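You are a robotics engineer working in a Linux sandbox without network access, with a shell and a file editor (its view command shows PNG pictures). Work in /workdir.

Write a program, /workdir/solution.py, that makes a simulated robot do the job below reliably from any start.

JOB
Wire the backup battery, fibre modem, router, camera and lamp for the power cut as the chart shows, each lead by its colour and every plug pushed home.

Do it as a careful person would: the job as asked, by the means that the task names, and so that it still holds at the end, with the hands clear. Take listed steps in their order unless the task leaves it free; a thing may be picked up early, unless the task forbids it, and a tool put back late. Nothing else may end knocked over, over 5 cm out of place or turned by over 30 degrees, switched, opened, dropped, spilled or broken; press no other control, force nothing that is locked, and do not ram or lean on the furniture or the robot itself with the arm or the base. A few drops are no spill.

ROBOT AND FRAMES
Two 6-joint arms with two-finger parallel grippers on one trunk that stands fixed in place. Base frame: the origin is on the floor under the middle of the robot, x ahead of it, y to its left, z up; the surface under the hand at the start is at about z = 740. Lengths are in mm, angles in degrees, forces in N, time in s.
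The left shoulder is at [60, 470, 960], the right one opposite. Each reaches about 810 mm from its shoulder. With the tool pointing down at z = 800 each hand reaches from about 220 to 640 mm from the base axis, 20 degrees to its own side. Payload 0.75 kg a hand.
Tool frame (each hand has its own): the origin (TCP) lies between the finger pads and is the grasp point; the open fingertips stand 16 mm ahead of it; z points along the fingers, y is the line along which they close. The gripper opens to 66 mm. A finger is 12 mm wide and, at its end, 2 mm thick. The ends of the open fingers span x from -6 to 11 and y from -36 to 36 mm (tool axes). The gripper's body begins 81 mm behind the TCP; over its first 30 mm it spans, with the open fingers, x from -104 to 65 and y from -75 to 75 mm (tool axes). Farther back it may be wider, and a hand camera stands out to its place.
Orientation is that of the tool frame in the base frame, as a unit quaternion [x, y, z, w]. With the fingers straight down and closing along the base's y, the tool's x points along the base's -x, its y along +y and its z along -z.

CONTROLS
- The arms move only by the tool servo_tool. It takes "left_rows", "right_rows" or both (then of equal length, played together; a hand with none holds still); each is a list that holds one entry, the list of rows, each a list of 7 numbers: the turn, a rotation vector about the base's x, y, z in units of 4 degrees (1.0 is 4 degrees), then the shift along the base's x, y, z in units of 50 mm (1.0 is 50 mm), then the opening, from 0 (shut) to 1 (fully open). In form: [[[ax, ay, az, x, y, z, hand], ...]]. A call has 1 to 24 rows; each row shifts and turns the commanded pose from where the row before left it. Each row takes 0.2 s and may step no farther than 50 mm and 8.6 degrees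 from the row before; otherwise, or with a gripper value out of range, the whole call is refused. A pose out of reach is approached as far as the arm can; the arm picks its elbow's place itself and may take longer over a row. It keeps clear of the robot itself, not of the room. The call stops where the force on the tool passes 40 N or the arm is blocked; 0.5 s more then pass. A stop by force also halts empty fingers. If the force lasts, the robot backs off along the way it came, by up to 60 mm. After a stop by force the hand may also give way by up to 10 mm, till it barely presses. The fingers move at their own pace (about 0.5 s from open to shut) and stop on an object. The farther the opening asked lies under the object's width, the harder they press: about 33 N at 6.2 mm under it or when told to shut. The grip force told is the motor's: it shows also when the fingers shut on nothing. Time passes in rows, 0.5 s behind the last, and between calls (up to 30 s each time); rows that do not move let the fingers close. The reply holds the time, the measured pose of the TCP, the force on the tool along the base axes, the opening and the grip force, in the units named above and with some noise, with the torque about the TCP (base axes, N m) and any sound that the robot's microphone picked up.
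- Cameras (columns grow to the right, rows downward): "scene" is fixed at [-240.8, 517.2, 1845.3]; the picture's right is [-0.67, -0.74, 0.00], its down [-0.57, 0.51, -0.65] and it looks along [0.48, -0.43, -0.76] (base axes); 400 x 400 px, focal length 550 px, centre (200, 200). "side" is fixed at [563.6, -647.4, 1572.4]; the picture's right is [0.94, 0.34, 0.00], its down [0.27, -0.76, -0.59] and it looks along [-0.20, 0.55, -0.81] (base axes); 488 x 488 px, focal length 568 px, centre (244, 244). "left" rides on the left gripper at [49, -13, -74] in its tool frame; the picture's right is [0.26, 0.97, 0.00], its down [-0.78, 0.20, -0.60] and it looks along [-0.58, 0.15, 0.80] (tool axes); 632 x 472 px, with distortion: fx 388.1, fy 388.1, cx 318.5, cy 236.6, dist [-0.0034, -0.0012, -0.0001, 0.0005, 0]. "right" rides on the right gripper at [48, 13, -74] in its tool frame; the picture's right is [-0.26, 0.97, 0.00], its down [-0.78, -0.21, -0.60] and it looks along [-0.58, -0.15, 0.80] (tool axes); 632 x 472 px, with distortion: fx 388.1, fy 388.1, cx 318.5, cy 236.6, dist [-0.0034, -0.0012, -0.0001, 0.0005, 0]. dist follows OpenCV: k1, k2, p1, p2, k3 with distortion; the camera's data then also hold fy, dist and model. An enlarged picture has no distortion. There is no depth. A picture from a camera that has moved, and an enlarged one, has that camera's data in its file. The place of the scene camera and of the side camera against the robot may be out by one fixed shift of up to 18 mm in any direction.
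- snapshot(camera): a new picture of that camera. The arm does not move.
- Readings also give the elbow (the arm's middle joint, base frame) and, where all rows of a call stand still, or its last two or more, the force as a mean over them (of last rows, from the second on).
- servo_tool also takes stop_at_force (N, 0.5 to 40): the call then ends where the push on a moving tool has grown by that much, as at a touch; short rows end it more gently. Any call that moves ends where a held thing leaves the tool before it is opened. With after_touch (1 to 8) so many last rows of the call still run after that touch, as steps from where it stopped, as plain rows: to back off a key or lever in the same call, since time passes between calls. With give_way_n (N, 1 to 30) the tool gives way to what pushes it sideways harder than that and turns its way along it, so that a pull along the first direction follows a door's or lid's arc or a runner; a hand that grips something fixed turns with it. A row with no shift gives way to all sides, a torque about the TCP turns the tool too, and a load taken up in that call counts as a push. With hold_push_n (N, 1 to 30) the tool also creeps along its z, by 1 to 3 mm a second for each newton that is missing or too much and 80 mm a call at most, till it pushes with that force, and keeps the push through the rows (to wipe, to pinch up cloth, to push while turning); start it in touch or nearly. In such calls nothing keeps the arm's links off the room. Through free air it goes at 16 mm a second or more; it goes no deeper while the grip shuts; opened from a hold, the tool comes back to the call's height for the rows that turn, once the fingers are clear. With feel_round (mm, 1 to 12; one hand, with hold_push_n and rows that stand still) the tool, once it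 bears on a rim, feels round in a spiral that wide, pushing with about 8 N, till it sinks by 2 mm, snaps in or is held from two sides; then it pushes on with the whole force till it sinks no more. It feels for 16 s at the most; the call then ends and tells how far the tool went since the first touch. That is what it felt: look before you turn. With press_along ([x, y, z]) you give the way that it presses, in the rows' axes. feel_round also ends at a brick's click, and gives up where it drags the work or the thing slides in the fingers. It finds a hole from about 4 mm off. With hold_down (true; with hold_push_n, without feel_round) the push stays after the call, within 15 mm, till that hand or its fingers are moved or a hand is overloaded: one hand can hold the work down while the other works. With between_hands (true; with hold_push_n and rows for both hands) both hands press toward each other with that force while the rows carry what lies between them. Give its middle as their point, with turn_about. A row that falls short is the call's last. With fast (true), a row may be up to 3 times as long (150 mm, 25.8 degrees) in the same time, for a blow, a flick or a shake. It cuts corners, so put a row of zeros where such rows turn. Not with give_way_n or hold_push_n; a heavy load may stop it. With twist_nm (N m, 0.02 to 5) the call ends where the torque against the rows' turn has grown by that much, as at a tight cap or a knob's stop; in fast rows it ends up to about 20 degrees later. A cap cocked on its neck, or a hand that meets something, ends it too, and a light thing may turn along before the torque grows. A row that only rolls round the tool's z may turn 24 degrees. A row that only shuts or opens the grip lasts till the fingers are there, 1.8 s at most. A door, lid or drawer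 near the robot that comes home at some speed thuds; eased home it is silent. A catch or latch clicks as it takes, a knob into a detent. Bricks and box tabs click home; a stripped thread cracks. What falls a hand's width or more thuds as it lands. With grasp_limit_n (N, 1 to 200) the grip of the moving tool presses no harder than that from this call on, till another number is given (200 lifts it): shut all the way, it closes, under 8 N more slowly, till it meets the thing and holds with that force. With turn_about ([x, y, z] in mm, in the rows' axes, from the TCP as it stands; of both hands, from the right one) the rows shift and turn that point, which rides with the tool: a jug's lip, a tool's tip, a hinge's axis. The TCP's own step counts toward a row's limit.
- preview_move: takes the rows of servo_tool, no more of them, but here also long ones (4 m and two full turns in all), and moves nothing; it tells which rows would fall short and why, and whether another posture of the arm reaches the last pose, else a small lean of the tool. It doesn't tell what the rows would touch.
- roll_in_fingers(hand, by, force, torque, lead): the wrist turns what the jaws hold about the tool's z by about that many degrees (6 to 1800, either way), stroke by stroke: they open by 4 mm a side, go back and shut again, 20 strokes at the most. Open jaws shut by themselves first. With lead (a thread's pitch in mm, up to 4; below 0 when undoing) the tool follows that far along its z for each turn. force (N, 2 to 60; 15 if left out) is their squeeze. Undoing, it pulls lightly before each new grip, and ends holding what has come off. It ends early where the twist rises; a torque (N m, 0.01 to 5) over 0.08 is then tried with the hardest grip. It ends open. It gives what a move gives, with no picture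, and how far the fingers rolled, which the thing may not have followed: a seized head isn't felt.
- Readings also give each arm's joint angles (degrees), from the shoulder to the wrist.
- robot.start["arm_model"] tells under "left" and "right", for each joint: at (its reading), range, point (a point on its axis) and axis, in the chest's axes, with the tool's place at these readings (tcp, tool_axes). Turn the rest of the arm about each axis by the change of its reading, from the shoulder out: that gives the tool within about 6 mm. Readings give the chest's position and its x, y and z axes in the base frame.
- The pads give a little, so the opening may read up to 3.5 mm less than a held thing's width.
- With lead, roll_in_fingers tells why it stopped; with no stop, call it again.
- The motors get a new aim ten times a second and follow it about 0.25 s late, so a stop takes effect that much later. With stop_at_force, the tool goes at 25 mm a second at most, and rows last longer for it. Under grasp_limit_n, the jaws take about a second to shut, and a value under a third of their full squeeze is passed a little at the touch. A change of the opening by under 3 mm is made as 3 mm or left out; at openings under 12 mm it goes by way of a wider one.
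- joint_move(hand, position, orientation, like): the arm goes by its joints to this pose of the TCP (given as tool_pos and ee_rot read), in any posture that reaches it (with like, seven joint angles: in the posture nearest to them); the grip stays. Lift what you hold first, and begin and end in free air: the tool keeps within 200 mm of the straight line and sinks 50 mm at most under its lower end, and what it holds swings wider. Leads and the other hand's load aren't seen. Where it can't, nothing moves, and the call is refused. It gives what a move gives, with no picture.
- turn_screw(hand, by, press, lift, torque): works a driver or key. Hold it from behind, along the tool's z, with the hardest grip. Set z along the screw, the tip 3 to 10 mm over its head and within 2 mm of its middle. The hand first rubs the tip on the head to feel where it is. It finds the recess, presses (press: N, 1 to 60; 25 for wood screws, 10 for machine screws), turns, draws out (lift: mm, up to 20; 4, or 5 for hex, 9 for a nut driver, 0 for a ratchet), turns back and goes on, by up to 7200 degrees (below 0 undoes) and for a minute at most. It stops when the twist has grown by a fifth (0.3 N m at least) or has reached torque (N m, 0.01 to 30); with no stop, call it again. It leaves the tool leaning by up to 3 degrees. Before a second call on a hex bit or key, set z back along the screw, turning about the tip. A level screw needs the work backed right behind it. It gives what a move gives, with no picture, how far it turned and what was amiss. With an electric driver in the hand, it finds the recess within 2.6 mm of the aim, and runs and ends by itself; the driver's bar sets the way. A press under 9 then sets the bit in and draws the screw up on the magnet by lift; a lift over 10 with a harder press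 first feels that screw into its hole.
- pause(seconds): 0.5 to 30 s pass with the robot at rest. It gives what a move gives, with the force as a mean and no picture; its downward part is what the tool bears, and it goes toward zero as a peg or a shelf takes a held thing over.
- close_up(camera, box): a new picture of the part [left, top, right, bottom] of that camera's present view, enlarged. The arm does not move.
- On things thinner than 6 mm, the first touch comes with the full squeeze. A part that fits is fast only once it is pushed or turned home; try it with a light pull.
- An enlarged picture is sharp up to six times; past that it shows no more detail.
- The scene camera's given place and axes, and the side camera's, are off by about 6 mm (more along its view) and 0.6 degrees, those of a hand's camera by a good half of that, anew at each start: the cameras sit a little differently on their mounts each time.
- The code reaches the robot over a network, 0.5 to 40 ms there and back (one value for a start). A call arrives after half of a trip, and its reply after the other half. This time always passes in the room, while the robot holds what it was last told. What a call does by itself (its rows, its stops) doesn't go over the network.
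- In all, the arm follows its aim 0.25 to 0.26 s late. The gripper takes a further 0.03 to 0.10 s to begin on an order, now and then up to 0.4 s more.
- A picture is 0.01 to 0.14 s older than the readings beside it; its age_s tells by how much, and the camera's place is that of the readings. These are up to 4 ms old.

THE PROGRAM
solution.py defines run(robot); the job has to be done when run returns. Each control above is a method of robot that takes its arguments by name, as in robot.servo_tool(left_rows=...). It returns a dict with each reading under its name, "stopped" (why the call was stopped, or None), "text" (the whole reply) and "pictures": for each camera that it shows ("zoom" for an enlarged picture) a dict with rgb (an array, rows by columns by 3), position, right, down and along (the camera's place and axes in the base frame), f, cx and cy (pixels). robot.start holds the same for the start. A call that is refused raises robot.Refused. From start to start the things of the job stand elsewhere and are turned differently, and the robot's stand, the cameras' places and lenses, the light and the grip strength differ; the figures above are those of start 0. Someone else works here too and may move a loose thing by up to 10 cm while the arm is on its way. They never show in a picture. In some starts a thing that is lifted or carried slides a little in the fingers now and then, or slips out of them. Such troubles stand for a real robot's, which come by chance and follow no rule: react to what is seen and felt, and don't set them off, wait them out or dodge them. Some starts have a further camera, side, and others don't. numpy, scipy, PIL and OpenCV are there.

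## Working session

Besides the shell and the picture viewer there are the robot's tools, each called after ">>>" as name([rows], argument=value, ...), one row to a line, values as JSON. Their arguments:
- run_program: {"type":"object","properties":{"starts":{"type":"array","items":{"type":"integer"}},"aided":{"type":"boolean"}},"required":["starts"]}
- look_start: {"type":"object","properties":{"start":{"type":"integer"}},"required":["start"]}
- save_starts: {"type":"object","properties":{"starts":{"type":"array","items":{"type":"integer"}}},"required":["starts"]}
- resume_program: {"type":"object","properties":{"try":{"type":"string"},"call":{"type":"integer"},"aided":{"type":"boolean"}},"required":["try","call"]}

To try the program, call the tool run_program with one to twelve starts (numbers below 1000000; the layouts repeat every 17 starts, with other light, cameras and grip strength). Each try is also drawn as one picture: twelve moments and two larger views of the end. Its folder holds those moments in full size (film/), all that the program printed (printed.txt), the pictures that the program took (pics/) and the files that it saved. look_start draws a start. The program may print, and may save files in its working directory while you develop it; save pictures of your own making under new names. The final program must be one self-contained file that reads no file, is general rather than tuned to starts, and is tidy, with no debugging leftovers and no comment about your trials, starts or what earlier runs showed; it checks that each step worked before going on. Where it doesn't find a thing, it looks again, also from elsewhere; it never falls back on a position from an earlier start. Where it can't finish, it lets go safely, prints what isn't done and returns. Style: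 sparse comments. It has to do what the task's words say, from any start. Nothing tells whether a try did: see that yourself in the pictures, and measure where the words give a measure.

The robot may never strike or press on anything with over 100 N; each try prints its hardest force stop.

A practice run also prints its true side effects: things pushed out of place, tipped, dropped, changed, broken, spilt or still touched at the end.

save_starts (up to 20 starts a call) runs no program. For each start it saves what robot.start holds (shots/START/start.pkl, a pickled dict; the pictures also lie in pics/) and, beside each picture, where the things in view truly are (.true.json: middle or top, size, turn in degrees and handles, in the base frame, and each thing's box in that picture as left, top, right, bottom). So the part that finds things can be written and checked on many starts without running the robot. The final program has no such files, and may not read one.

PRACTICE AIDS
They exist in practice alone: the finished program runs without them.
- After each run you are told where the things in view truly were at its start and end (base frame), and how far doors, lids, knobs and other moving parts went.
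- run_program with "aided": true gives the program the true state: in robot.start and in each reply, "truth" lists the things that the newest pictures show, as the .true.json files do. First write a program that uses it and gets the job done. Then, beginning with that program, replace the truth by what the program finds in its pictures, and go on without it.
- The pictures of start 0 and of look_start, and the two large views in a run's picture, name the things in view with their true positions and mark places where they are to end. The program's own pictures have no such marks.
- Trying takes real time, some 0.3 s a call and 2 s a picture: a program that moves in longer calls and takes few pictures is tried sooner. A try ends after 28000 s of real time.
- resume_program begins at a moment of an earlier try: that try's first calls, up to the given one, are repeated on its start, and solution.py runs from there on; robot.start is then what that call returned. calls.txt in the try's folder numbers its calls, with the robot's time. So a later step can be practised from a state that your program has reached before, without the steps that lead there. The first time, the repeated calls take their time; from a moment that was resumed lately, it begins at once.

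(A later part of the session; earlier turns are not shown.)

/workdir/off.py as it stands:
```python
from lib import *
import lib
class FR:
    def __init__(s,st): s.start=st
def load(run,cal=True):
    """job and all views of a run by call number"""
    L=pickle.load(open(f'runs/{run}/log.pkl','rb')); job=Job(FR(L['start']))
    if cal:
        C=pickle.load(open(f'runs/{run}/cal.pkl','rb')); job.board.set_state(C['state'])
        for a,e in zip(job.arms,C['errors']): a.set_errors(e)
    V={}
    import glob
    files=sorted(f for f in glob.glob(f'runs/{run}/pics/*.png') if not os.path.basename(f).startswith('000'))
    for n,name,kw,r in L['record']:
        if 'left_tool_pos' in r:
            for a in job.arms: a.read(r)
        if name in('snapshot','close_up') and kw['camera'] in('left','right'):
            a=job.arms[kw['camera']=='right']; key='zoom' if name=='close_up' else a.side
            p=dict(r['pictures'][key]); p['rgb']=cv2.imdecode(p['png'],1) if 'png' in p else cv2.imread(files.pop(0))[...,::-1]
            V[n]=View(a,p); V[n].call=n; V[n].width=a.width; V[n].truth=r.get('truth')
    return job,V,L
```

>>> run_program(starts=[102,103,104,105,106,107,108,109,110,111,112,113])

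```text
start 102: the program ran to its end; ended at 1513 s after 1037 calls; force stops 0; side effects: none; picture: runs/072_start102/film.png
truly, at the start (base frame, mm): yellow lead middle [422.0, 44.0, 743.0]; yellow plug middle [397.0, 228.0, 746.0], turned 7.0 degrees; yellow plug middle [463.0, -135.0, 746.0], turned -160.0 degrees; white lead middle [426.0, -112.0, 743.0]; white plug middle [401.0, 89.0, 745.0], turned 8.0 degrees; white plug middle [454.0, -309.0, 744.0], turned -171.0 degrees; black lead middle [361.0, -13.0, 743.0]; black plug middle [346.0, 189.0, 746.0], turned 4.0 degrees; black plug middle [372.0, -216.0, 746.0], turned -176.0 degrees; green lead middle [321.0, -222.0, 743.0]; green plug middle [322.0, 4.0, 745.0], turned 0.0 degrees; green plug middle [318.0, -447.0, 744.0], turned 180.0 degrees; red lead middle [286.0, 9.0, 743.0]; red plug middle [280.0, 257.0, 746.0], turned 1.0 degrees; red plug middle [269.0, -238.0, 746.0], turned 169.0 degrees; blue lead middle [299.0, -136.0, 743.0]
truly, at the end (base frame, mm): yellow lead middle [387.0, 227.0, 761.0]; yellow plug middle [479.0, 298.0, 780.0], turned -90.0 degrees; yellow plug middle [479.0, 161.0, 780.0], turned -90.0 degrees; white lead middle [380.0, -192.0, 759.0]; white plug middle [477.0, -108.0, 780.0], turned -90.0 degrees; white plug middle [476.0, -283.0, 779.0], turned -90.0 degrees; black lead middle [391.0, -7.0, 766.0]; black plug middle [477.0, -62.0, 780.0], turned -89.0 degrees; black plug middle [477.0, 115.0, 780.0], turned -88.0 degrees; green lead middle [375.0, -258.0, 758.0]; green plug middle [477.0, -154.0, 780.0], turned -90.0 degrees; green plug middle [477.0, -378.0, 780.0], turned -90.0 degrees; red lead middle [365.0, 115.0, 758.0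]; red plug middle [477.0, 252.0, 779.0], turned -91.0 degrees; red plug middle [478.0, -16.0, 780.0], turned -90.0 degrees; blue lead middle [359.0, -84.0, 757.0]

start 103: the program ran to its end; ended at 1727 s after 1129 calls; force stops 0; side effects: none; picture: runs/072_start103/film.png
truly, at the start (base frame, mm): yellow lead middle [426.0, 21.0, 743.0]; yellow plug middle [397.0, 203.0, 746.0], turned 9.0 degrees; yellow plug middle [454.0, -162.0, 746.0], turned -171.0 degrees; white lead middle [375.0, -182.0, 743.0]; white plug middle [379.0, 20.0, 745.0], turned -1.0 degrees; white plug middle [370.0, -382.0, 744.0], turned 179.0 degrees; black lead middle [333.0, -37.0, 743.0]; black plug middle [308.0, 165.0, 746.0], turned 7.0 degrees; black plug middle [355.0, -239.0, 746.0], turned -173.0 degrees; green lead middle [325.0, -175.0, 743.0]; green plug middle [341.0, 50.0, 745.0], turned -8.0 degrees; green plug middle [319.0, -399.0, 744.0], turned 179.0 degrees; red lead middle [381.0, 77.0, 743.0]; red plug middle [349.0, 323.0, 746.0], turned 7.0 degrees; red plug middle [411.0, -170.0, 746.0], turned -173.0 degrees; blue lead middle [288.0, 14.0, 743.0]
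truly, at the end (base frame, mm): yellow lead middle [386.0, 226.0, 760.0]; yellow plug middle [479.0, 298.0, 780.0], turned -91.0 degrees; yellow plug middle [479.0, 161.0, 780.0], turned -90.0 degrees; white lead middle [380.0, -193.0, 758.0]; white plug middle [477.0, -108.0, 779.0], turned -91.0 degrees; white plug middle [477.0, -283.0, 779.0], turned -91.0 degrees; black lead middle [377.0, 23.0, 765.0]; black plug middle [477.0, 115.0, 780.0], turned -89.0 degrees; black plug middle [478.0, -62.0, 780.0], turned -90.0 degrees; green lead middle [372.0, -266.0, 759.0]; green plug middle [476.0, -154.0, 780.0], turned -90.0 degrees; green plug middle [477.0, -378.0, 780.0], turned -90.0 degrees; red lead middle [365.0, 105.0, 760.0]; red plug middle [478.0, -16.0, 780.0], turned -90.0 degrees; red plug middle [476.0, 252.0, 780.0], turned 90.0 degrees; blue lead middle [359.0, -81.0, 760.0]

start 104: the program ran to its end; ended at 1822 s after 1193 calls; force stops 2, the hardest at 40 N; side effects: none; picture: runs/072_start104/film.png
truly, at the start (base frame, mm): yellow lead middle [436.0, 79.0, 744.0]; yellow plug middle [415.0, 263.0, 746.0], turned 7.0 degrees; yellow plug middle [449.0, -106.0, 748.0], turned -177.0 degrees; white lead middle [459.0, -144.0, 743.0]; white plug middle [457.0, 58.0, 745.0], turned -3.0 degrees; white plug middle [466.0, -344.0, 744.0], turned -177.0 degrees; black lead middle [377.0, 99.0, 743.0]; black plug middle [381.0, 303.0, 746.0], turned -1.0 degrees; black plug middle [375.0, -104.0, 746.0], turned -177.0 degrees; green lead middle [402.0, -127.0, 743.0]; green plug middle [377.0, 98.0, 749.0], turned 7.0 degrees; green plug middle [421.0, -351.0, 744.0], turned -176.0 degrees; red lead middle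 [324.0, 19.0, 743.0]; red plug middle [286.0, 265.0, 746.0], turned 8.0 degrees; red plug middle [385.0, -220.0, 746.0], turned -154.0 degrees; blue lead middle [369.0, -71.0, 743.0]
truly, at the end (base frame, mm): yellow lead middle [388.0, 208.0, 776.0]; yellow plug middle [479.0, 161.0, 780.0], turned -89.0 degrees; yellow plug middle [479.0, 297.0, 780.0], turned -88.0 degrees; white lead middle [379.0, -197.0, 761.0]; white plug middle [477.0, -108.0, 780.0], turned 90.0 degrees; white plug middle [476.0, -283.0, 779.0], turned 89.0 degrees; black lead middle [379.0, 23.0, 761.0]; black plug middle [478.0, -62.0, 780.0], turned -89.0 degrees; black plug middle [478.0, 115.0, 780.0], turned -90.0 degrees; green lead middle [372.0, -267.0, 759.0]; green plug middle [476.0, -154.0, 780.0], turned -90.0 degrees; green plug middle [477.0, -378.0, 780.0], turned -90.0 degrees; red lead middle [365.0, 120.0, 759.0]; red plug middle [477.0, -16.0, 779.0], turned -91.0 degrees; red plug middle [478.0, 252.0, 780.0], turned -90.0 degrees; blue lead middle [362.0, -84.0, 757.0]

start 105: the program ran to its end; ended at 1661 s after 1092 calls; force stops 0; side effects: none; picture: runs/072_start105/film.png
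truly, at the start (base frame, mm): yellow lead middle [515.0, 51.0, 743.0]; yellow plug middle [509.0, 236.0, 746.0], turned 2.0 degrees; yellow plug middle [518.0, -134.0, 746.0], turned 179.0 degrees; white lead middle [427.0, -144.0, 743.0]; white plug middle [443.0, 58.0, 745.0], turned -5.0 degrees; white plug middle [409.0, -343.0, 744.0], turned 175.0 degrees; black lead middle [493.0, -72.0, 743.0]; black plug middle [503.0, 131.0, 746.0], turned -5.0 degrees; black plug middle [467.0, -273.0, 746.0], turned 168.0 degrees; green lead middle [438.0, -229.0, 743.0]; green plug middle [466.0, -5.0, 745.0], turned -5.0 degrees; green plug middle [389.0, -448.0, 744.0], turned 164.0 degrees; red lead middle [406.0, -10.0, 743.0]; red plug middle [417.0, 238.0, 746.0], turned -3.0 degrees; red plug middle [394.0, -259.0, 746.0], turned 177.0 degrees; blue lead middle [296.0, -68.0, 743.0]
truly, at the end (base frame, mm): yellow lead middle [435.0, 179.0, 761.0]; yellow plug middle [528.0, 111.0, 780.0], turned -89.0 degrees; yellow plug middle [529.0, 248.0, 780.0], turned -90.0 degrees; white lead middle [431.0, -237.0, 762.0]; white plug middle [527.0, -158.0, 780.0], turned -90.0 degrees; white plug middle [527.0, -333.0, 780.0], turned -91.0 degrees; black lead middle [429.0, -25.0, 761.0]; black plug middle [528.0, -112.0, 780.0], turned -90.0 degrees; black plug middle [527.0, 65.0, 780.0], turned -90.0 degrees; green lead middle [422.0, -313.0, 758.0]; green plug middle [527.0, -204.0, 780.0], turned -90.0 degrees; green plug middle [527.0, -427.0, 780.0], turned -92.0 degrees; red lead middle [415.0, 59.0, 758.0]; red plug middle [527.0, -66.0, 780.0], turned -90.0 degrees; red plug middle [528.0, 202.0, 780.0], turned -92.0 degrees; blue lead middle [409.0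, -135.0, 758.0]

start 106: the program ran to its end; ended at 1525 s after 1005 calls; force stops 0; side effects: none; picture: runs/072_start106/film.png
truly, at the start (base frame, mm): yellow lead middle [402.0, 75.0, 746.0]; yellow plug middle [450.0, 247.0, 746.0], turned -2.0 degrees; yellow plug middle [289.0, -65.0, 748.0], turned 130.0 degrees; white lead middle [431.0, -110.0, 744.0]; white plug middle [458.0, 88.0, 748.0], turned 0.0 degrees; white plug middle [387.0, -304.0, 744.0], turned 172.0 degrees; black lead middle [451.0, -43.0, 745.0]; black plug middle [457.0, 157.0, 746.0], turned 4.0 degrees; black plug middle [413.0, -242.0, 746.0], turned 170.0 degrees; green lead middle [376.0, -143.0, 743.0]; green plug middle [390.0, 83.0, 745.0], turned -4.0 degrees; green plug middle [360.0, -367.0, 744.0], turned 176.0 degrees; red lead middle [304.0, 10.0, 743.0]; red plug middle [317.0, 258.0, 746.0], turned -3.0 degrees; red plug middle [288.0, -239.0, 746.0], turned 177.0 degrees; blue lead middle [315.0, -82.0, 743.0]
truly, at the end (base frame, mm): yellow lead middle [385.0, 229.0, 762.0]; yellow plug middle [478.0, 161.0, 780.0], turned -89.0 degrees; yellow plug middle [479.0, 298.0, 780.0], turned -90.0 degrees; white lead middle [379.0, -195.0, 762.0]; white plug middle [476.0, -108.0, 780.0], turned 90.0 degrees; white plug middle [477.0, -283.0, 780.0], turned 89.0 degrees; black lead middle [378.0, 26.0, 760.0]; black plug middle [476.0, -62.0, 780.0], turned -90.0 degrees; green lead middle [373.0, -263.0, 759.0]; green plug middle [477.0, -154.0, 780.0], turned -90.0 degrees; green plug middle [477.0, -378.0, 780.0], turned -91.0 degrees; red lead middle [364.0, 119.0, 759.0]; red plug middle [477.0, 252.0, 780.0], turned -90.0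 degrees; red plug middle [478.0, -16.0, 780.0], turned -89.0 degrees; blue lead middle [359.0, -88.0, 758.0]; blue plug middle [478.0, -237.0, 780.0], turned -91.0 degrees

start 107: the program ran to its end; ended at 1935 s after 1291 calls; force stops 7, the hardest at 40 N; side effects: none; picture: runs/072_start107/film.png
truly, at the start (base frame, mm): yellow lead middle [484.0, 171.0, 743.0]; yellow plug middle [472.0, 354.0, 746.0], turned 7.0 degrees; yellow plug middle [472.0, -13.0, 746.0], turned 176.0 degrees; white lead middle [500.0, -178.0, 743.0]; white plug middle [520.0, 23.0, 745.0], turned -9.0 degrees; white plug middle [484.0, -377.0, 744.0], turned 174.0 degrees; black lead middle [463.0, 121.0, 744.0]; black plug middle [433.0, 321.0, 746.0], turned 2.0 degrees; black plug middle [471.0, -79.0, 746.0], turned 170.0 degrees; green lead middle [431.0, -64.0, 743.0]; green plug middle [381.0, 157.0, 745.0], turned 12.0 degrees; green plug middle [471.0, -284.0, 744.0], turned -170.0 degrees; red lead middle [353.0, 31.0, 744.0]; red plug middle [356.0, 278.0, 746.0], turned -3.0 degrees; red plug middle [302.0, -207.0, 746.0], turned 151.0 degrees; blue lead middle [326.0, -53.0, 743.0]
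truly, at the end (base frame, mm): yellow lead middle [435.0, 329.0, 762.0]; yellow plug middle [529.0, 261.0, 780.0], turned -89.0 degrees; yellow plug middle [529.0, 398.0, 780.0], turned -90.0 degrees; white lead middle [430.0, -96.0, 760.0]; white plug middle [527.0, -8.0, 780.0], turned -90.0 degrees; white plug middle [526.0, -183.0, 779.0], turned -90.0 degrees; black lead middle [428.0, 125.0, 761.0]; black plug middle [528.0, 38.0, 780.0], turned -90.0 degrees; black plug middle [526.0, 215.0, 781.0], turned -89.0 degrees; green lead middle [422.0, -167.0, 761.0]; green plug middle [527.0, -54.0, 780.0], turned 90.0 degrees; green plug middle [527.0, -278.0, 780.0], turned 90.0 degrees; red lead middle [414.0, 216.0, 759.0]; red plug middle [527.0, 84.0, 780.0], turned -90.0 degrees; red plug middle [527.0, 352.0, 781.0], turned -89.0 degrees; blue lead middle [409.0, 14.0, 759.0]

start 108: the program ran to its end; ended at 1623 s after 1067 calls; force stops 0; side effects: none; picture: runs/072_start108/film.png
truly, at the start (base frame, mm): yellow lead middle [367.0, -42.0, 744.0]; yellow plug middle [309.0, 133.0, 746.0], turned 10.0 degrees; yellow plug middle [430.0, -215.0, 746.0], turned -165.0 degrees; white lead middle [453.0, -283.0, 743.0]; white plug middle [452.0, -81.0, 745.0], turned 0.0 degrees; white plug middle [451.0, -482.0, 744.0], turned 180.0 degrees; black lead middle [389.0, -87.0, 744.0]; black plug middle [378.0, 115.0, 746.0], turned 10.0 degrees; black plug middle [403.0, -288.0, 746.0], turned -165.0 degrees; green lead middle [360.0, -223.0, 744.0]; green plug middle [466.0, -28.0, 745.0], turned -42.0 degrees; green plug middle [308.0, -439.0, 744.0], turned 171.0 degrees; red lead middle [280.0, 32.0, 743.0]; red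 plug middle [320.0, 277.0, 746.0], turned -10.0 degrees; red plug middle [238.0, -213.0, 746.0], turned 170.0 degrees; blue lead middle [322.0, -24.0, 743.0]
truly, at the end (base frame, mm): yellow lead middle [385.0, 179.0, 761.0]; yellow plug middle [478.0, 111.0, 780.0], turned -90.0 degrees; yellow plug middle [479.0, 248.0, 780.0], turned -90.0 degrees; white lead middle [379.0, -246.0, 759.0]; white plug middle [476.0, -158.0, 780.0], turned -91.0 degrees; white plug middle [476.0, -333.0, 779.0], turned -90.0 degrees; black lead middle [379.0, -26.0, 762.0]; black plug middle [477.0, -112.0, 780.0], turned 90.0 degrees; black plug middle [477.0, 65.0, 780.0], turned 90.0 degrees; green lead middle [371.0, -315.0, 758.0]; green plug middle [476.0, -204.0, 780.0], turned -90.0 degrees; green plug middle [476.0, -428.0, 779.0], turned -91.0 degrees; red lead middle [364.0, 70.0, 759.0]; red plug middle [478.0, 202.0, 780.0], turned -90.0 degrees; red plug middle [478.0, -66.0, 780.0], turned -90.0 degrees; blue lead middle [359.0, -133.0, 758.0]

start 109: the program ran to its end; ended at 1644 s after 1090 calls; force stops 0; side effects: none; picture: runs/072_start109/film.png
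truly, at the start (base frame, mm): yellow lead middle [419.0, 41.0, 743.0]; yellow plug middle [415.0, 225.0, 746.0], turned 1.0 degrees; yellow plug middle [422.0, -144.0, 746.0], turned -179.0 degrees; white lead middle [334.0, -65.0, 745.0]; white plug middle [383.0, 131.0, 745.0], turned -16.0 degrees; white plug middle [285.0, -258.0, 744.0], turned 167.0 degrees; black lead middle [347.0, 25.0, 745.0]; black plug middle [333.0, 227.0, 746.0], turned 4.0 degrees; black plug middle [361.0, -178.0, 746.0], turned -176.0 degrees; green lead middle [335.0, -205.0, 743.0]; green plug middle [312.0, 16.0, 745.0], turned -6.0 degrees; green plug middle [327.0, -423.0, 744.0], turned 165.0 degrees; red lead middle [377.0, -74.0, 743.0]; red plug middle [322.0, 167.0, 746.0], turned 8.0 degrees; red plug middle [427.0, -318.0, 746.0], turned -167.0 degrees; blue lead middle [266.0, -74.0, 743.0]
truly, at the end (base frame, mm): yellow lead middle [387.0, 229.0, 761.0]; yellow plug middle [479.0, 298.0, 780.0], turned -91.0 degrees; yellow plug middle [479.0, 161.0, 780.0], turned -90.0 degrees; white lead middle [378.0, -187.0, 763.0]; white plug middle [476.0, -108.0, 780.0], turned -89.0 degrees; white plug middle [477.0, -282.0, 779.0], turned -96.0 degrees; black lead middle [378.0, 20.0, 766.0]; black plug middle [477.0, -62.0, 780.0], turned -90.0 degrees; black plug middle [477.0, 115.0, 780.0], turned -90.0 degrees; green lead middle [372.0, -264.0, 759.0]; green plug middle [477.0, -154.0, 780.0], turned -90.0 degrees; green plug middle [476.0, -378.0, 780.0], turned -91.0 degrees; red lead middle [364.0, 113.0, 758.0]; red plug middle [478.0, -16.0, 780.0], turned -90.0 degrees; red plug middle [476.0, 252.0, 780.0], turned -90.0 degrees; blue lead middle [358.0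, -88.0, 760.0]

start 110: the program ran to its end; ended at 1759 s after 1186 calls; force stops 0; side effects: none; picture: runs/072_start110/film.png
truly, at the start (base frame, mm): yellow lead middle [427.0, 127.0, 743.0]; yellow plug middle [428.0, 312.0, 746.0], turned -1.0 degrees; yellow plug middle [424.0, -58.0, 746.0], turned 179.0 degrees; white lead middle [403.0, -219.0, 744.0]; white plug middle [394.0, -17.0, 745.0], turned 1.0 degrees; white plug middle [415.0, -419.0, 744.0], turned -176.0 degrees; black lead middle [367.0, -3.0, 744.0]; black plug middle [324.0, 195.0, 746.0], turned 6.0 degrees; black plug middle [418.0, -199.0, 746.0], turned -169.0 degrees; green lead middle [295.0, -200.0, 743.0]; green plug middle [317.0, 25.0, 745.0], turned -6.0 degrees; green plug middle [273.0, -424.0, 744.0], turned 174.0 degrees; red lead middle [337.0, -40.0, 743.0]; red plug middle [380.0, 204.0, 746.0], turned -8.0 degrees; red plug middle [304.0, -286.0, 746.0], turned 170.0 degrees; blue lead middle [262.0, 33.0, 743.0]
truly, at the end (base frame, mm): yellow lead middle [386.0, 228.0, 760.0]; yellow plug middle [479.0, 298.0, 780.0], turned -90.0 degrees; yellow plug middle [479.0, 161.0, 780.0], turned -90.0 degrees; white lead middle [383.0, -180.0, 760.0]; white plug middle [477.0, -107.0, 780.0], turned -92.0 degrees; white plug middle [476.0, -281.0, 779.0], turned -96.0 degrees; black lead middle [378.0, 26.0, 761.0]; black plug middle [478.0, -62.0, 780.0], turned -89.0 degrees; black plug middle [477.0, 115.0, 780.0], turned -90.0 degrees; green lead middle [372.0, -267.0, 759.0]; green plug middle [476.0, -154.0, 780.0], turned -90.0 degrees; green plug middle [477.0, -378.0, 780.0], turned -90.0 degrees; red lead middle [367.0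, 113.0, 758.0]; red plug middle [478.0, 252.0, 780.0], turned -90.0 degrees; red plug middle [477.0, -16.0, 780.0], turned -91.0 degrees; blue lead middle [359.0, -82.0, 758.0]

start 111: the program ran to its end; ended at 1672 s after 1083 calls; force stops 0; side effects: none; picture: runs/072_start111/film.png
truly, at the start (base frame, mm): yellow lead middle [480.0, 76.0, 744.0]; yellow plug middle [443.0, 257.0, 746.0], turned 8.0 degrees; yellow plug middle [518.0, -105.0, 746.0], turned -169.0 degrees; white lead middle [424.0, -137.0, 743.0]; white plug middle [422.0, 65.0, 745.0], turned 0.0 degrees; white plug middle [424.0, -336.0, 744.0], turned -180.0 degrees; black lead middle [490.0, 30.0, 743.0]; black plug middle [503.0, 231.0, 746.0], turned 1.0 degrees; black plug middle [468.0, -171.0, 746.0], turned -175.0 degrees; green lead middle [357.0, -31.0, 743.0]; green plug middle [357.0, 195.0, 745.0], turned -2.0 degrees; green plug middle [364.0, -255.0, 744.0], turned -179.0 degrees; red lead middle [356.0, 118.0, 743.0]; red plug middle [299.0, 359.0, 746.0], turned 11.0 degrees; red plug middle [406.0, -125.0, 746.0], turned -174.0 degrees; blue lead middle [309.0, -120.0, 743.0]
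truly, at the end (base frame, mm): yellow lead middle [437.0, 274.0, 761.0]; yellow plug middle [529.0, 348.0, 780.0], turned -91.0 degrees; white lead middle [431.0, -145.0, 760.0]; white plug middle [527.0, -58.0, 780.0], turned -91.0 degrees; white plug middle [527.0, -233.0, 780.0], turned -90.0 degrees; black lead middle [428.0, 71.0, 761.0]; black plug middle [528.0, -12.0, 780.0], turned -90.0 degrees; black plug middle [526.0, 165.0, 780.0], turned -90.0 degrees; green lead middle [422.0, -216.0, 759.0]; green plug middle [526.0, -104.0, 780.0], turned -90.0 degrees; green plug middle [527.0, -328.0, 780.0], turned -90.0 degrees; red lead middle [414.0, 168.0, 758.0]; red plug middle [527.0, 34.0, 780.0], turned -90.0 degrees; red plug middle [527.0, 302.0, 781.0], turned -90.0 degrees; blue lead middle [409.0, -32.0, 759.0]; blue plug middle [529.0, -187.0, 781.0], turned -90.0 degrees

start 112: the program ran to its end; ended at 1909 s after 1207 calls; force stops 0; side effects: none; picture: runs/072_start112/film.png
truly, at the start (base frame, mm): yellow lead middle [472.0, 30.0, 743.0]; yellow plug middle [459.0, 215.0, 746.0], turned 4.0 degrees; yellow plug middle [482.0, -154.0, 746.0], turned -176.0 degrees; white lead middle [501.0, -273.0, 743.0]; white plug middle [507.0, -71.0, 745.0], turned -2.0 degrees; white plug middle [493.0, -473.0, 744.0], turned 178.0 degrees; black lead middle [426.0, -143.0, 743.0]; black plug middle [429.0, 61.0, 746.0], turned -2.0 degrees; black plug middle [420.0, -346.0, 746.0], turned 179.0 degrees; green lead middle [401.0, -245.0, 743.0]; green plug middle [390.0, -19.0, 745.0], turned 0.0 degrees; green plug middle [423.0, -469.0, 744.0], turned -172.0 degrees; red lead middle [366.0, -53.0, 743.0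]; red plug middle [403.0, 193.0, 746.0], turned -9.0 degrees; red plug middle [326.0, -298.0, 746.0], turned 171.0 degrees; blue lead middle [330.0, -96.0, 743.0]
truly, at the end (base frame, mm): yellow lead middle [436.0, 129.0, 761.0]; yellow plug middle [529.0, 198.0, 780.0], turned -90.0 degrees; yellow plug middle [528.0, 61.0, 780.0], turned -90.0 degrees; white lead middle [437.0, -277.0, 759.0]; white plug middle [526.0, -208.0, 780.0], turned -89.0 degrees; white plug middle [527.0, -383.0, 779.0], turned -91.0 degrees; black lead middle [445.0, -113.0, 771.0]; black plug middle [527.0, -162.0, 780.0], turned -90.0 degrees; black plug middle [526.0, 15.0, 780.0], turned -90.0 degrees; green lead middle [426.0, -351.0, 755.0]; green plug middle [527.0, -254.0, 780.0], turned -90.0 degrees; green plug middle [527.0, -478.0, 780.0], turned -91.0 degrees; red lead middle [414.0, 15.0, 759.0]; red plug middle [526.0, -116.0, 780.0], turned -90.0 degrees; red plug middle [528.0, 152.0, 780.0], turned -90.0 degrees; blue lead middle [410.0, -181.0, 759.0]

start 113: the program ran to its end; ended at 2789 s after 1755 calls; force stops 1, the hardest at 47 N; side effects: none; picture: runs/072_start113/film.png
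truly, at the start (base frame, mm): yellow lead middle [390.0, -30.0, 744.0]; yellow plug middle [392.0, 154.0, 746.0], turned -5.0 degrees; yellow plug middle [425.0, -210.0, 747.0], turned -160.0 degrees; white lead middle [403.0, -324.0, 743.0]; white plug middle [407.0, -122.0, 745.0], turned 1.0 degrees; white plug middle [396.0, -523.0, 744.0], turned 179.0 degrees; black lead middle [309.0, -91.0, 746.0]; black plug middle [345.0, 105.0, 746.0], turned -19.0 degrees; black plug middle [329.0, -291.0, 746.0], turned -168.0 degrees; green lead middle [305.0, -269.0, 743.0]; green plug middle [349.0, -47.0, 745.0], turned -14.0 degrees; green plug middle [267.0, -490.0, 744.0], turned 173.0 degrees; red lead middle [306.0, -36.0, 743.0]; red plug middle [261.0, 209.0, 746.0], turned 11.0 degrees; red plug middle [362.0, -278.0, 746.0], turned -169.0 degrees; blue lead middle [293.0, -126.0, 744.0]
truly, at the end (base frame, mm): yellow lead middle [335.0, 129.0, 761.0]; yellow plug middle [429.0, 61.0, 780.0], turned -89.0 degrees; yellow plug middle [429.0, 198.0, 780.0], turned -90.0 degrees; white lead middle [330.0, -294.0, 760.0]; white plug middle [427.0, -208.0, 780.0], turned -89.0 degrees; white plug middle [427.0, -384.0, 780.0], turned -88.0 degrees; black lead middle [341.0, -85.0, 763.0]; black plug middle [427.0, 15.0, 780.0], turned 91.0 degrees; black plug middle [427.0, -162.0, 780.0], turned -91.0 degrees; green lead middle [325.0, -350.0, 758.0]; green plug middle [427.0, -255.0, 780.0], turned -89.0 degrees; green plug middle [426.0, -477.0, 780.0], turned -93.0 degrees; red lead middle [324.0, -8.0, 763.0]; red plug middle [427.0, -116.0, 780.0], turned -89.0 degrees; red plug middle [427.0, 152.0, 780.0], turned -90.0 degrees; blue lead middle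 [310.0, -179.0, 760.0]
```

```bash
cd /workdir && timeout 300 python3 sm.py 072 | cut -c1-210
```

```text
== 072_start102 yyww'wb~bbg~g~ggBBrrr t2420 calls 1037 gaps -1.0..1.3
   254 CAM whi c11 r 12,30,15;6 RELAY i86 p100 g12.4
   837 BAC red c2 r 12,25,0;6 i94 p100 g10.4 h95 s0.7 F20 x3.2 pull-4 h100 !! 879 the red plug has slipped
    sh0.0 sh0.0 sh0.0 None:BACKUP9VNone
== 072_start103 yyr~rrw~wwb~bbg~g~ggB~BB t2870 calls 1129 gaps -1.1..1.1
   388 BAC whi c34 r 42,10,0,0,0,6 LAY i74 p88 g2.6 DRAWN
== 072_start104 w~wwy~yyg~ggB~BB^BBb~bbr~rr t3012 calls 1193 gaps -1.1..1.2
   672 CAM blu c10 r 12,25,0;6 UNPLUG i80 p80 g12.8 heard: pop pull-25 sh0.0 sh0.0 sh0.0 None:CAMERALANNone
   1063 BAC red c2 r 12,25,0;6 i95 p100 g10.4 h98 s0.7* F30 x9.5 RESYNC
== 072_start105 y~yyb~bbg~ggw~w~wwr~rrBB t2695 calls 1092 gaps -1.4..1.0
   802 BAC red c145 r 42,10,0,0,0,3 LAY i75 p84 g2.2 DRAWN
== 072_start106 b~bby~yywwg~ggB~BBrr t2491 calls 1005 gaps -1.3..1.4
== 072_start107 w~wwy~yyyg~ggb~bbbr~rrBB t2991 calls 1291 gaps -0.8..0.9
   306 ROU yel c15 l 12,25,0;3 i75 ROLL 49 None
   310 ROU yel c24 l 12,30,0;3 i61 ROLL -12 None p78 g13.0 h99 s0.4* F14 x13.9
   696 ROU bla c2 l 12,25,0;6 i75 p93 g10.6 h84 s0.6 F44 x8.6 pull-19 h73 s0.4 F44 x9.1 pull-19 h76 s0.9 s0.8 F44 x9.5 pull-13 h74 s0.3 F44 x9.8 pull-10 h78 s0.8 F44 x12.6 pull-10 h72 !! 900 the black plug has 
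    RESYNC sh0.0 sh0.0 sh0.1 None:ROUTER12VNone
== 072_start108 w~wwg~ggy~yyb~bbB~BBrr t2636 calls 1067 gaps -1.0..1.3
   193 CAM whi c6 r 12,20,0;6 i83 p90 g11.8 h90 s0.7 F12 x-0.7 pull-4 h93 s0.8* F16 x4.2
   705 ROU bla c31 l 16,25,0;6 i56 p80 g10.5 DRAWN h100 s0.4* F16 x11.2
== 072_start109 yyr~rrw~wwb~b~bbg~g~ggBB t2711 calls 1090 gaps -1.6..1.5
   533 BAC bla c49 r 12,30,0,4.3,0,3 LAY i67 p73 g10.9 !! 560 the right arm was held up: stopped in row 2 (right hand): 
    RESYNC
== 072_start110 yywwb~bbr~rr'r^rrg~g~ggBB'B t2793 calls 1186 gaps -1.0..1.3
   588 BAC red c44 r 42,10,0,0,0,6 RELAY i85 p100 g3.0
   623 FIB red c35 l 12,25,0;6 UNPLUG i100 p100 g10.6 heard: pop pull-22 sh0.0 sh0.0 sh0.0 None:FIBRE9VNone
   1081 CAM blu c15 r 12,10,-15;6 RELAY i81 p83 g12.9
== 072_start111 yyb~bbw~wwwr~rrg~g~ggBB t2657 calls 1083 gaps -1.2..1.1
   431 CAM whi c2 r 12,25,0;6 i83 p100 g11.8 h75 !! 448 the white plug has slipped
== 072_start112 ww'wyyb~bbg~g~gg^g~ggr~rrBB t3055 calls 1207 gaps -0.7..2.0
   145 BAC whi c16 r 12,10,-15;6 RELAY i80 p96 g16.8
   624 LAM gre c15 r 12,40,0;6 i92 p99 g12.1 h87 s0.5* F16 x6.3 !! 663 the right arm was held up: out of reach
    RESYNC
   680 LAM gre c69 r 12,40,0;6 UNPLUG i90 p90 g11.7 heard: pop pull-28 sh0.0 sh0.0 sh0.0 None:LAMP5VNone
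== 072_start113 y~yyw~wwr~rr^r~rrb~bb'b^bbg~g~gg^g~gg'g'gB~BB t4669 calls 1755 gaps -1.0..1.0
   545 FIB red c110 l 12,25,0;6 UNPLUG i84 p84 g10.7 heard: pop pull-16 sh0.0 sh0.0 sh0.0 None:FIBRE9VNone
   880 ROU bla c35 r 30,10,0,0.3,0,6 RELAY i57 p54 g5.1
   916 BAC bla c16 r 12,25,0;6 UNPLUG i54 p54 g10.7 heard: pop pull-16 sh0.0 sh0.0 sh0.0 None:BACKUP12VNone
   1216 LAM gre c19 r 12,35,0;6 i85 p100 g12.0 h84 s0.8* F12 x6.7 !! 1253 the right arm was held up: out of reach
    RESYNC
   1270 LAM gre c92 r 12,35,0;6 UNPLUG i86 p86 g11.8 heard: pop pull-22 sh0.0 sh0.0 sh0.0 None:LAMP5VNone
   1453 LAM gre c10 r 12,-10,0;6 RELAY i81 !! 1465 the right arm was held up: stopped in row 1 (right hand):
    RESYNC
   1487 LAM gre c14 r 5,10,-15;6 RELAY i81 p84 g12.5
```

```bash
cd /workdir && for s in $(seq 102 113); do echo "== $s snaps $(grep -c "heard: snap" runs/072_start$s/dbg.txt)"; grep -E 'CRASH|not done|NOTE|Traceback' runs/072_start$s/dbg.txt | grep -v "None \['heard: snap'\]" | cut -c1-130; done; cat runs/072*/dbg.txt | grep detour | awk '{print $2,$3,$4}' | sort | uniq -c
```

```text
== 102 snaps 12
== 103 snaps 12
== 104 snaps 13
  NOTE 691 1110.8 None ['heard: pop']
  NOTE 1102 1708.3 stopped in row 3 (right hand): the force on the tool passed its limit at 40 N (the readings are from after the 
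  NOTE 1103 1709.7 stopped in row 4 (right hand): the force on the tool passed its limit at 40 N (the readings are from after the 
== 105 snaps 12
== 106 snaps 12
== 107 snaps 12
  NOTE 740 1201.7 stopped in row 4 (left hand): the force on the tool passed its limit at 40 N (the readings are from after the st
  NOTE 741 1203.1 stopped in row 5 (left hand): the force on the tool passed its limit at 40 N (the readings are from after the st
  NOTE 742 1204.4 stopped in row 4 (left hand): the force on the tool passed its limit at 40 N (the readings are from after the st
  NOTE 776 1241.0 stopped in row 3 (left hand): the force on the tool passed its limit at 40 N (the readings are from after the st
  NOTE 778 1243.5 stopped in row 4 (left hand): the force on the tool passed its limit at 40 N (the readings are from after the st
  NOTE 779 1244.7 stopped in row 4 (left hand): the force on the tool passed its limit at 40 N (the readings are from after the st
  NOTE 824 1294.4 stopped in row 5 (left hand): the force on the tool passed its limit at 40 N (the readings are from after the st
== 108 snaps 12
== 109 snaps 12
  NOTE 560 880.0 stopped in row 2 (right hand): the held thing left the tool; the commanded pose is now the measured one ['stopped
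== 110 snaps 13
  NOTE 640 960.8 None ['heard: pop']
== 111 snaps 12
== 112 snaps 13
  NOTE 663 1076.3 None ["right hand out of reach, approached as far as the arm can: row 5 (row 5: the arm can't take that pose fro
  NOTE 700 1130.0 None ['heard: pop']
== 113 snaps 15
  NOTE 561 897.0 None ['heard: pop']
  NOTE 932 1472.7 None ['heard: pop']
  NOTE 1253 1987.0 None ["right hand out of reach, approached as far as the arm can: row 3 (row 3: the arm can't take that pose fr
  NOTE 1288 2041.8 None ['heard: pop']
  NOTE 1465 2345.6 stopped in row 1 (right hand): the force on the tool passed its limit at 47 N (the readings are from after the 
      2 -40 50 0.25
      1 0 140 0
      2 0 140 0.25
      4 0 50 0
      2 0 50 0.25
     17 40 10 0.25
      1 50 90 0
      2 50 90 0.25
```

```bash
cd /workdir && python3 - <<'E'
import cv2,numpy as np
ims=[cv2.imread(f'runs/072_start{s}/film.png')[600:,690:1230] for s in (109,110)]+[cv2.imread(f'runs/072_start{s}/film.png')[600:,60:600] for s in (109,110)]
cv2.imwrite('v/a.png',np.vstack([np.hstack(ims[:2]),np.hstack(ims[2:])]))
E
grep -n 'CAMERA 5V\|CAMERA LAN' runs/072_start1{09,10}/dbg.txt | cut -c1-150
```

```text
runs/072_start109/dbg.txt:192:   gap 0.9677548927308726 CAMERA 5V 1
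runs/072_start109/dbg.txt:396:   gap 0.5028789919885064 CAMERA LAN 0
runs/072_start109/dbg.txt:438:   gap 0.8296371428719986 CAMERA LAN 0
runs/072_start109/dbg.txt:443:   gap 0.5694996002433992 CAMERA 5V -5
runs/072_start110/dbg.txt:106:   gap 0.39714255055475767 CAMERA 5V 0
runs/072_start110/dbg.txt:486:   gap 0.6949716155917637 CAMERA 5V -5
runs/072_start110/dbg.txt:488:   gap 0.20282197187844223 CAMERA LAN 0
```

View /workdir/v/a.png

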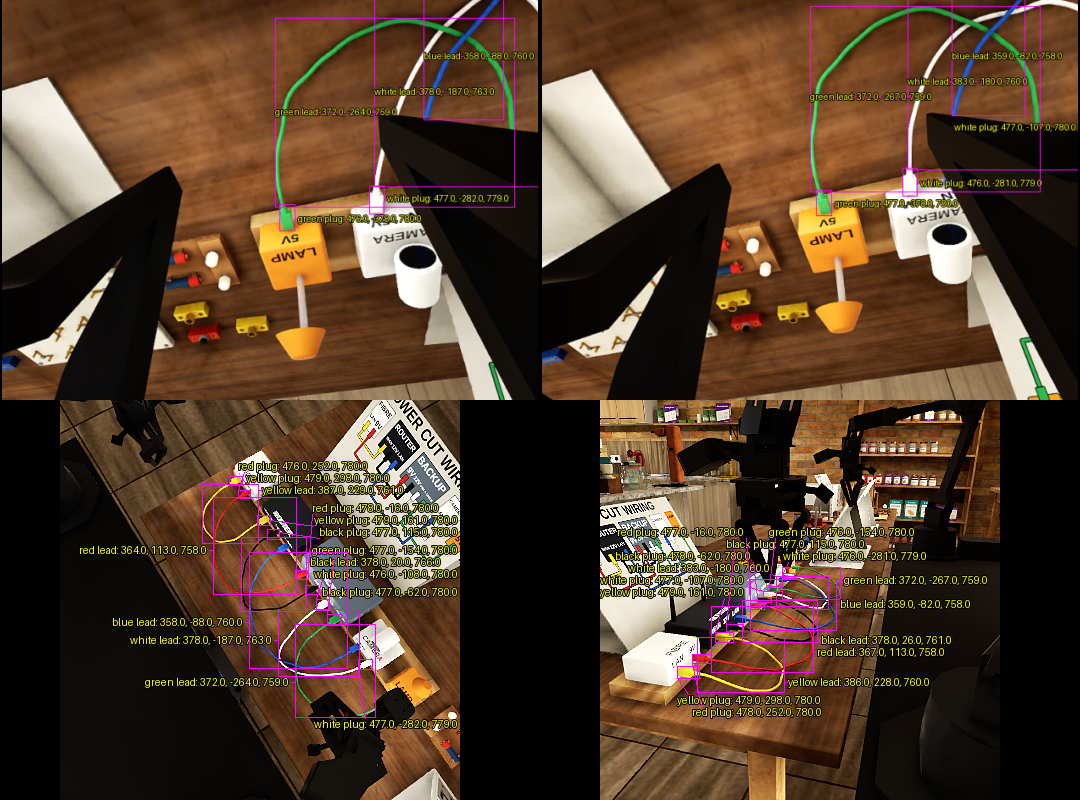

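```bash
cd /workdir && sed -n '/PLAN 696/,/TROUBLE 900/p' runs/072_start107/dbg.txt | grep -v 'fit ' | cut -c1-130 | head -90
```

```text
PLAN 696 Socket(device='ROUTER', label='12V', y=0, kind='barrel', colour='black') 2 left (12, 25, 0, 0.7, 0, 6) None
   at grasp [ 0.54 -1.07 -3.85] [-1.28 -1.1  -0.8 ]
   grip 10.6 12
   plug at [-184.69  312.78    5.05] in hand [-9.45 -0.   21.99]
   held 0.84 [1.47 0.47 1.91] [ 0.47 -9.07 -1.11]
   socket [-0.   -0.05  0.04] 10.6
CHECKPOINT 715
   settled 0.5891865157393783 [-1.79 -0.25  0.53] [0.28 0.1  0.18]
   push 3 [ 4.61 -0.05 -0.49] [-0.03  0.15  0.07] [-5.7  0.5  1. ] 10.6
   push 5 [ 5.48 -0.1  -0.71] [-0.11  0.04 -0.16] [-9.3  1.2 -0.7] 10.6
   push 7 [ 6.32 -0.11 -0.85] [-0.15  0.05  0.05] [-10.4   0.2  -1.5] 10.6
   push 9 [ 6.89 -0.48 -0.89] [ 0.09  0.1  -0.36] [-16.7   2.6  -1.8] 10.6
   push 12 [ 7.19 -0.66 -1.1 ] [ 0.01  0.11 -0.27] [-15.6   0.6  -1.5] 10.6
   push 14 [ 7.36 -0.73 -1.2 ] [-0.13  0.21 -0.04] [-17.7   0.1  -0.6] 10.6
   push 16 [ 7.55 -0.92 -1.48] [-0.08  0.21 -0.25] [-17.1  -2.3  -1.4] 10.6
   push 18 [ 7.79 -1.1  -1.55] [-0.06  0.15 -0.37] [-23.4   0.   -2.8] 10.6
   push 20 [ 7.89 -1.08 -1.65] [-0.07  0.16 -0.26] [-25.    0.2  -2.4] 10.6
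   push 24 [ 7.8  -0.63 -1.42] [ 0.    0.14 -0.27] [-18.3   2.    2.6] 10.6
   push 27 [ 7.8  -0.64 -1.3 ] [ 0.05  0.13 -0.25] [-18.3   2.9   1.8] 10.6
   push 30 [ 7.93 -0.69 -1.34] [ 0.13  0.15 -0.45] [-19.5   0.1   3.3] 10.6
   push 33 [ 8.36 -0.46 -0.95] [ 0.13  0.04 -0.24] [-19.6   2.    3.6] 10.6
  NOTE 740 1201.7 stopped in row 4 (left hand): the force on the tool passed its limit at 40 N (the readings are from after the st
   push 36 [ 7.96  0.22 -0.25] [ 0.41  0.08 -0.53] [-5.6  3.1  2.4] 10.6
  NOTE 741 1203.1 stopped in row 5 (left hand): the force on the tool passed its limit at 40 N (the readings are from after the st
   push 40 [ 8.42  0.12 -0.29] [ 0.61 -0.01 -0.98] [-5.5  3.2  1. ] 10.6
  NOTE 742 1204.4 stopped in row 4 (left hand): the force on the tool passed its limit at 40 N (the readings are from after the st
   push 44 [ 8.64  0.18 -0.17] [ 0.69 -0.02 -1.05] [-4.9  4.2  2. ] 10.6
   push 0 [ 8.58  0.25 -0.22] [ 0.22  0.17 -0.45] [-4.6  3.9  2.4] 10.6
   push -4 [ 8.47  0.43 -0.11] [ 0.15  0.13 -0.2 ] [4.  1.5 3.3] 10.6
   push -7 [8.37 0.64 0.  ] [0.03 0.14 0.13] [6.8 0.5 4.7] 10.6
   push -10 [8.26 0.74 0.1 ] [0.03 0.13 0.13] [10.1  1.8  4.3] 10.6
   push -13 [8.18 0.96 0.19] [-0.06  0.13  0.45] [11.9  2.8  5.6] 10.6
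   push -16 [7.85 0.81 0.11] [-0.1   0.13  0.54] [16.7  2.1  5.3] 10.6
   push -19 [-26.34 -35.9   -9.77] [-0.26  2.93 -2.9 ] [0.7 0.1 1.4] 10.6
   held 0.73 [-0.48 -0.16  0.35] [ 0.09 -1.32 -0.1 ]
   socket [-0.    0.3  -0.31] 10.6
CHECKPOINT 752
   settled 0.3748089672594676 [-2.19  0.07  0.37] [-0.07 -0.07  0.22]
   push 3 [4.74 2.3  0.72] [ 0.18 -0.01  0.1 ] [-8.3  3.6 -0.1] 10.6
   push 5 [4.83 2.1  0.63] [0.2  0.09 0.  ] [-14.3   4.1   0.3] 10.6
   push 7 [4.85 2.06 0.48] [0.15 0.27 0.11] [-14.3   3.2   0.6] 10.6
   push 9 [4.96 1.96 0.38] [0.15 0.27 0.11] [-18.1   3.6   1.9] 10.6
   push 12 [ 5.04  1.82 -0.1 ] [0.13 0.25 0.34] [-15.1   0.9   0.6] 10.6
   push 14 [ 5.29  1.72 -0.14] [0.25 0.19 0.09] [-23.9   3.3   0.9] 10.6
   push 16 [ 5.28  1.55 -0.23] [ 0.32  0.2  -0.09] [-24.2   3.1   3.8] 10.6
   push 18 [ 5.38  1.5  -0.35] [ 0.34  0.2  -0.22] [-19.5  -1.3   4.1] 10.6
   push 20 [ 5.45  1.48 -0.4 ] [ 0.31  0.26 -0.13] [-30.4   3.3   3.4] 10.6
   push 24 [ 5.25  1.78 -0.28] [ 0.33  0.25 -0.1 ] [-13.8  -0.6   2.1] 10.6
   push 27 [ 5.28  1.78 -0.31] [0.28 0.18 0.25] [-15.9   1.1   3. ] 10.6
   push 30 [ 5.29  1.64 -0.51] [ 0.44  0.17 -0.09] [-16.1   0.6   1.6] 10.6
  NOTE 776 1241.0 stopped in row 3 (left hand): the force on the tool passed its limit at 40 N (the readings are from after the st
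   push 33 [ 4.85  1.99 -0.13] [ 0.54  0.2  -0.53] [-5.7  3.5  0.5] 10.6
   push 36 [ 7.98 -0.75 -0.45] [ 0.19 -0.46 -0.71] [-13.6  -0.1   0.2] 10.6
  NOTE 778 1243.5 stopped in row 4 (left hand): the force on the tool passed its limit at 40 N (the readings are from after the st
   push 40 [ 7.9  -0.41  0.11] [ 0.49 -0.38 -1.09] [-3.8  3.1  1.4] 10.6
  NOTE 779 1244.7 stopped in row 4 (left hand): the force on the tool passed its limit at 40 N (the readings are from after the st
   push 44 [ 9.12 -0.77  0.2 ] [ 0.73 -0.5  -1.55] [-5.2  3.8  0.8] 10.6
   push 0 [ 8.82 -0.41 -0.03] [-0.14  0.18  0.08] [-6.7  4.5  0.8] 10.6
   push -4 [ 8.77 -0.14  0.03] [-0.2   0.21  0.21] [5.5 0.5 3.4] 10.6
   push -7 [8.71 0.01 0.1 ] [-0.21  0.14  0.45] [6.8 1.5 4.6] 10.6
   push -10 [8.5  0.23 0.24] [-0.22  0.09  0.57] [5.4 2.5 2.8] 10.6
   push -13 [8.25 0.3  0.3 ] [-0.32  0.13  0.77] [7.4 4.3 2.9] 10.6
   push -16 [8.03 0.41 0.28] [-0.34  0.17  0.75] [14.   4.   2.9] 10.6
   push -19 [-26.34 -32.1  -10.09] [-0.22  3.12 -2.18] [1.5 0.4 2.6] 10.6
   held 0.76 [-0.81 -0.03 -0.04] [ 0.07 -0.03 -0.16]
   socket [ 0.    0.57 -0.16] 10.6
CHECKPOINT 789
   settled 0.9347305043846637 [-1.51  0.3  -0.89] [ 0.29  0.13 -0.1 ]
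   settled 0.8073687248185293 [-1.48 -0.54 -0.6 ] [-0.1  -0.3   0.48]
   push 3 [5.03 1.44 1.47] [ 0.12 -0.16  0.24] [-9.8  2.8  1.1] 10.6
   push 5 [5.15 0.84 1.14] [ 0.15  0.01 -0.18] [-13.2   3.9  -0.5] 10.6
   push 7 [5.71 0.5  0.52] [ 0.13  0.02 -0.3 ] [-14.8   4.4   0.6] 10.6
   push 9 [ 6.45 -1.14  0.27] [ 0.13 -0.07 -0.49] [-16.6   2.1  -2.5] 10.6
   push 12 [ 7.15 -1.13 -0.05] [ 0.15 -0.05 -0.76] [-11.6  -2.3  -0.9] 10.6
   push 14 [ 7.36 -1.24 -0.17] [ 0.16 -0.06 -0.73] [-21.8   2.4  -2. ] 10.6
   push 16 [ 7.45 -1.34 -0.26] [ 0.15 -0.07 -0.73] [-21.2   0.7   0.5] 10.6
   push 18 [ 7.66 -1.44 -0.38] [ 0.15 -0.06 -0.75] [-23.   -0.4   0.4] 10.6
   push 20 [ 8.08 -1.47 -0.46] [ 0.33  0.09 -0.69] [-26.2  -0.9   0.6] 10.6
   push 24 [ 8.07 -1.07 -0.25] [ 0.32  0.07 -0.62] [-19.8   1.7   1.5] 10.6
   push 27 [ 8.07 -1.17 -0.32] [ 0.34  0.04 -0.6 ] [-20.    2.2   2.9] 10.6
   push 30 [ 8.11 -1.18 -0.38] [ 0.33  0.1  -0.71] [-19.5   1.6   3.3] 10.6
   push 33 [ 8.12 -1.19 -0.37] [ 0.35  0.09 -0.88] [-16.8   0.6   3.7] 10.6
   push 36 [ 8.58 -1.2  -0.16] [ 0.36 -0.06 -0.82] [-15.7   0.1   4.5] 10.6
   push 40 [ 9.07 -1.12  0.19] [ 0.38 -0.17 -0.81] [-14.2  -0.8   2.7] 10.6
  NOTE 824 1294.4 stopped in row 5 (left hand): the force on the tool passed its limit at 40 N (the readings are from after the st
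   push 44 [ 9.52 -0.61  1.18] [ 0.66 -0.42 -1.38] [-4.4  3.7  1.8] 10.6
   push 0 [ 9.45 -0.53  1.18] [ 0.12 -0.17 -0.51] [-8.   4.8  1.6] 10.6
   push -4 [ 9.28 -0.16  1.37] [-0.08 -0.13  0.18] [0.6 2.4 3.3] 10.6
   push -7 [ 9.25 -0.13  1.36] [-0.18  0.01  0.16] [1.8 4.4 2.6] 10.6
   push -10 [9.1  0.07 1.41] [-0.21  0.06  0.28] [1.  6.  3.5] 10.6
```

```bash
cd /workdir && sed -n '/PLAN 1453/,/PLAN 1487/p' runs/072_start113/dbg.txt | cut -c1-200 | head -30; timeout 250 python3 t80.py 072_start113 $(ls runs/072_start113/ck*.pkl | sed 's/.*ck//;s/.pkl//' | sort -n | awk '$1<1453' | tail -1) 1465 | cut -c1-220 | grep -v '^left_\|^chest'
```

```text
PLAN 1453 Socket(device='LAMP', label='5V', y=0, kind='usb-c', colour='green') 10 right (12, -10, 0, 0.7, 0, 6) [-115.  -320.     4.5]
   fit 1456 v1 green usb-c 0.88 [-0.24 -0.06  0.77 -0.89 -0.06 -0.07] 3
   fit 1456 v2 green usb-c 0.75 [ 0.26 -0.21 -0.84  1.27 -1.06  0.15] 3
   at grasp [-0.88  0.38 -2.09] [ 0.15 -0.52 -0.72]
  NOTE 1465 2345.6 stopped in row 1 (right hand): the force on the tool passed its limit at 47 N (the readings are from after the stop); the commanded pose is now the measured one ['stopped in row 1 (
TROUBLE 1465 the right arm was held up: stopped in row 1 (right hand): the force on the tool passed its limit at 47 N (the readings are from after the stop); the commanded pose is now the measured one
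   resync [-0.13 -1.45  0.46 -0.04 -0.07  0.02] [ 0.   -0.41 -0.94  0.04  0.19 -0.04] [-0.    1.01  0.04 -0.04 -0.19  0.04]
CHECKPOINT 1484
   lead green 1 [(0.89, 'usb-c', -153.0, -328.0, -30)]
   fit 1487 v1 green usb-c 0.81 [ 0.81  0.28  1.08  2.99 -0.32 -1.34] 0
PLAN 1487 Socket(device='LAMP', label='5V', y=0, kind='usb-c', colour='green') 14 right (5, 10, -15, 0.7, 0, 6) [-115.  -320.     4.5]
1462 right tcp [ 286.6 -463.7  754.4] board [-159.  -317.5    3.3] q [ -2.2  16.2 141.6   8.9  30.7  17.8] cmd-q [ 0.1 -0.1  0.6 -0.1 -0.9 -0. ] F [ 0.3 -0.1  8.4] w 24.8 clear 40
1463 right tcp [ 286.7 -463.8  754.3] board [-158.8 -317.6    3.2] q [ -2.2  16.1 141.7   8.9  30.4  17.7] cmd-q [ 0.1  0.4  0.6 -0.  -1.1 -0.1] F [ 2.4 -0.1 17.9] w 25.0 clear 40
1464 right tcp [ 286.7 -463.9  754.3] board [-158.7 -317.6    3.1] q [ -2.3  16.  142.    9.1  30.   17.5] cmd-q [ 0.2  0.9  0.6 -0.  -1.2 -0.1] F [ 1.3 -0.7 27.4] w 25.1 clear 40
1465 right tcp [ 283.4 -469.3  754.3] board [-162.1 -323.     3.1] q [ -3.5  15.9 142.3   8.5  30.3  17.5] cmd-q [ 1.4  1.   0.3  0.6 -1.5 -0.1] F [-2.5  0.4  4.3] w 12.0 clear 40
1466 right tcp [ 283.6 -468.9  754.4] board [-161.9 -322.7    3.3] q [ -3.4  15.9 142.2   8.5  30.3  17.5] cmd-q [ 0.1  0.  -0.4 -0.4 -0.3  0.3] F [-0.1 -0.5  0.7] w 26.4 clear 40
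clock: 2345.6
right_tool_pos: [283.1, -468.5, 756.5]
right_ee_rot: [0.247, 0.966, 0.023, -0.077]
right_wrist_force: [-2.5, 0.4, 4.3]
right_mean force: [0.62, -3.21, 28.99]
right_moment: [-0.02, -0.07, -0.06]
right_gripper_width: 12.0
right_grasp_force: 33.2
right_joint angles: [-3.5, 15.9, 0.0, 142.3, 8.5, 30.3, 17.5]
right_elbow: [198.9, -478.0, 1232.1]
right joints allow a turn about the tool's z of: [150.0, -190.0]
stops so far: 1, the hardest at 47 N
stopped in 
1 [-169. -317.   -4.] [ -2.  17. 143.   9.  29.  17.] 0 40
2 [-169. -317.   -4.] [ -2.  17. 143.   9.  29.  17.] 0 40
3 [-169. -317.   -4.] [ -2.  17. 143.   9.  29.  17.] 0 40
```

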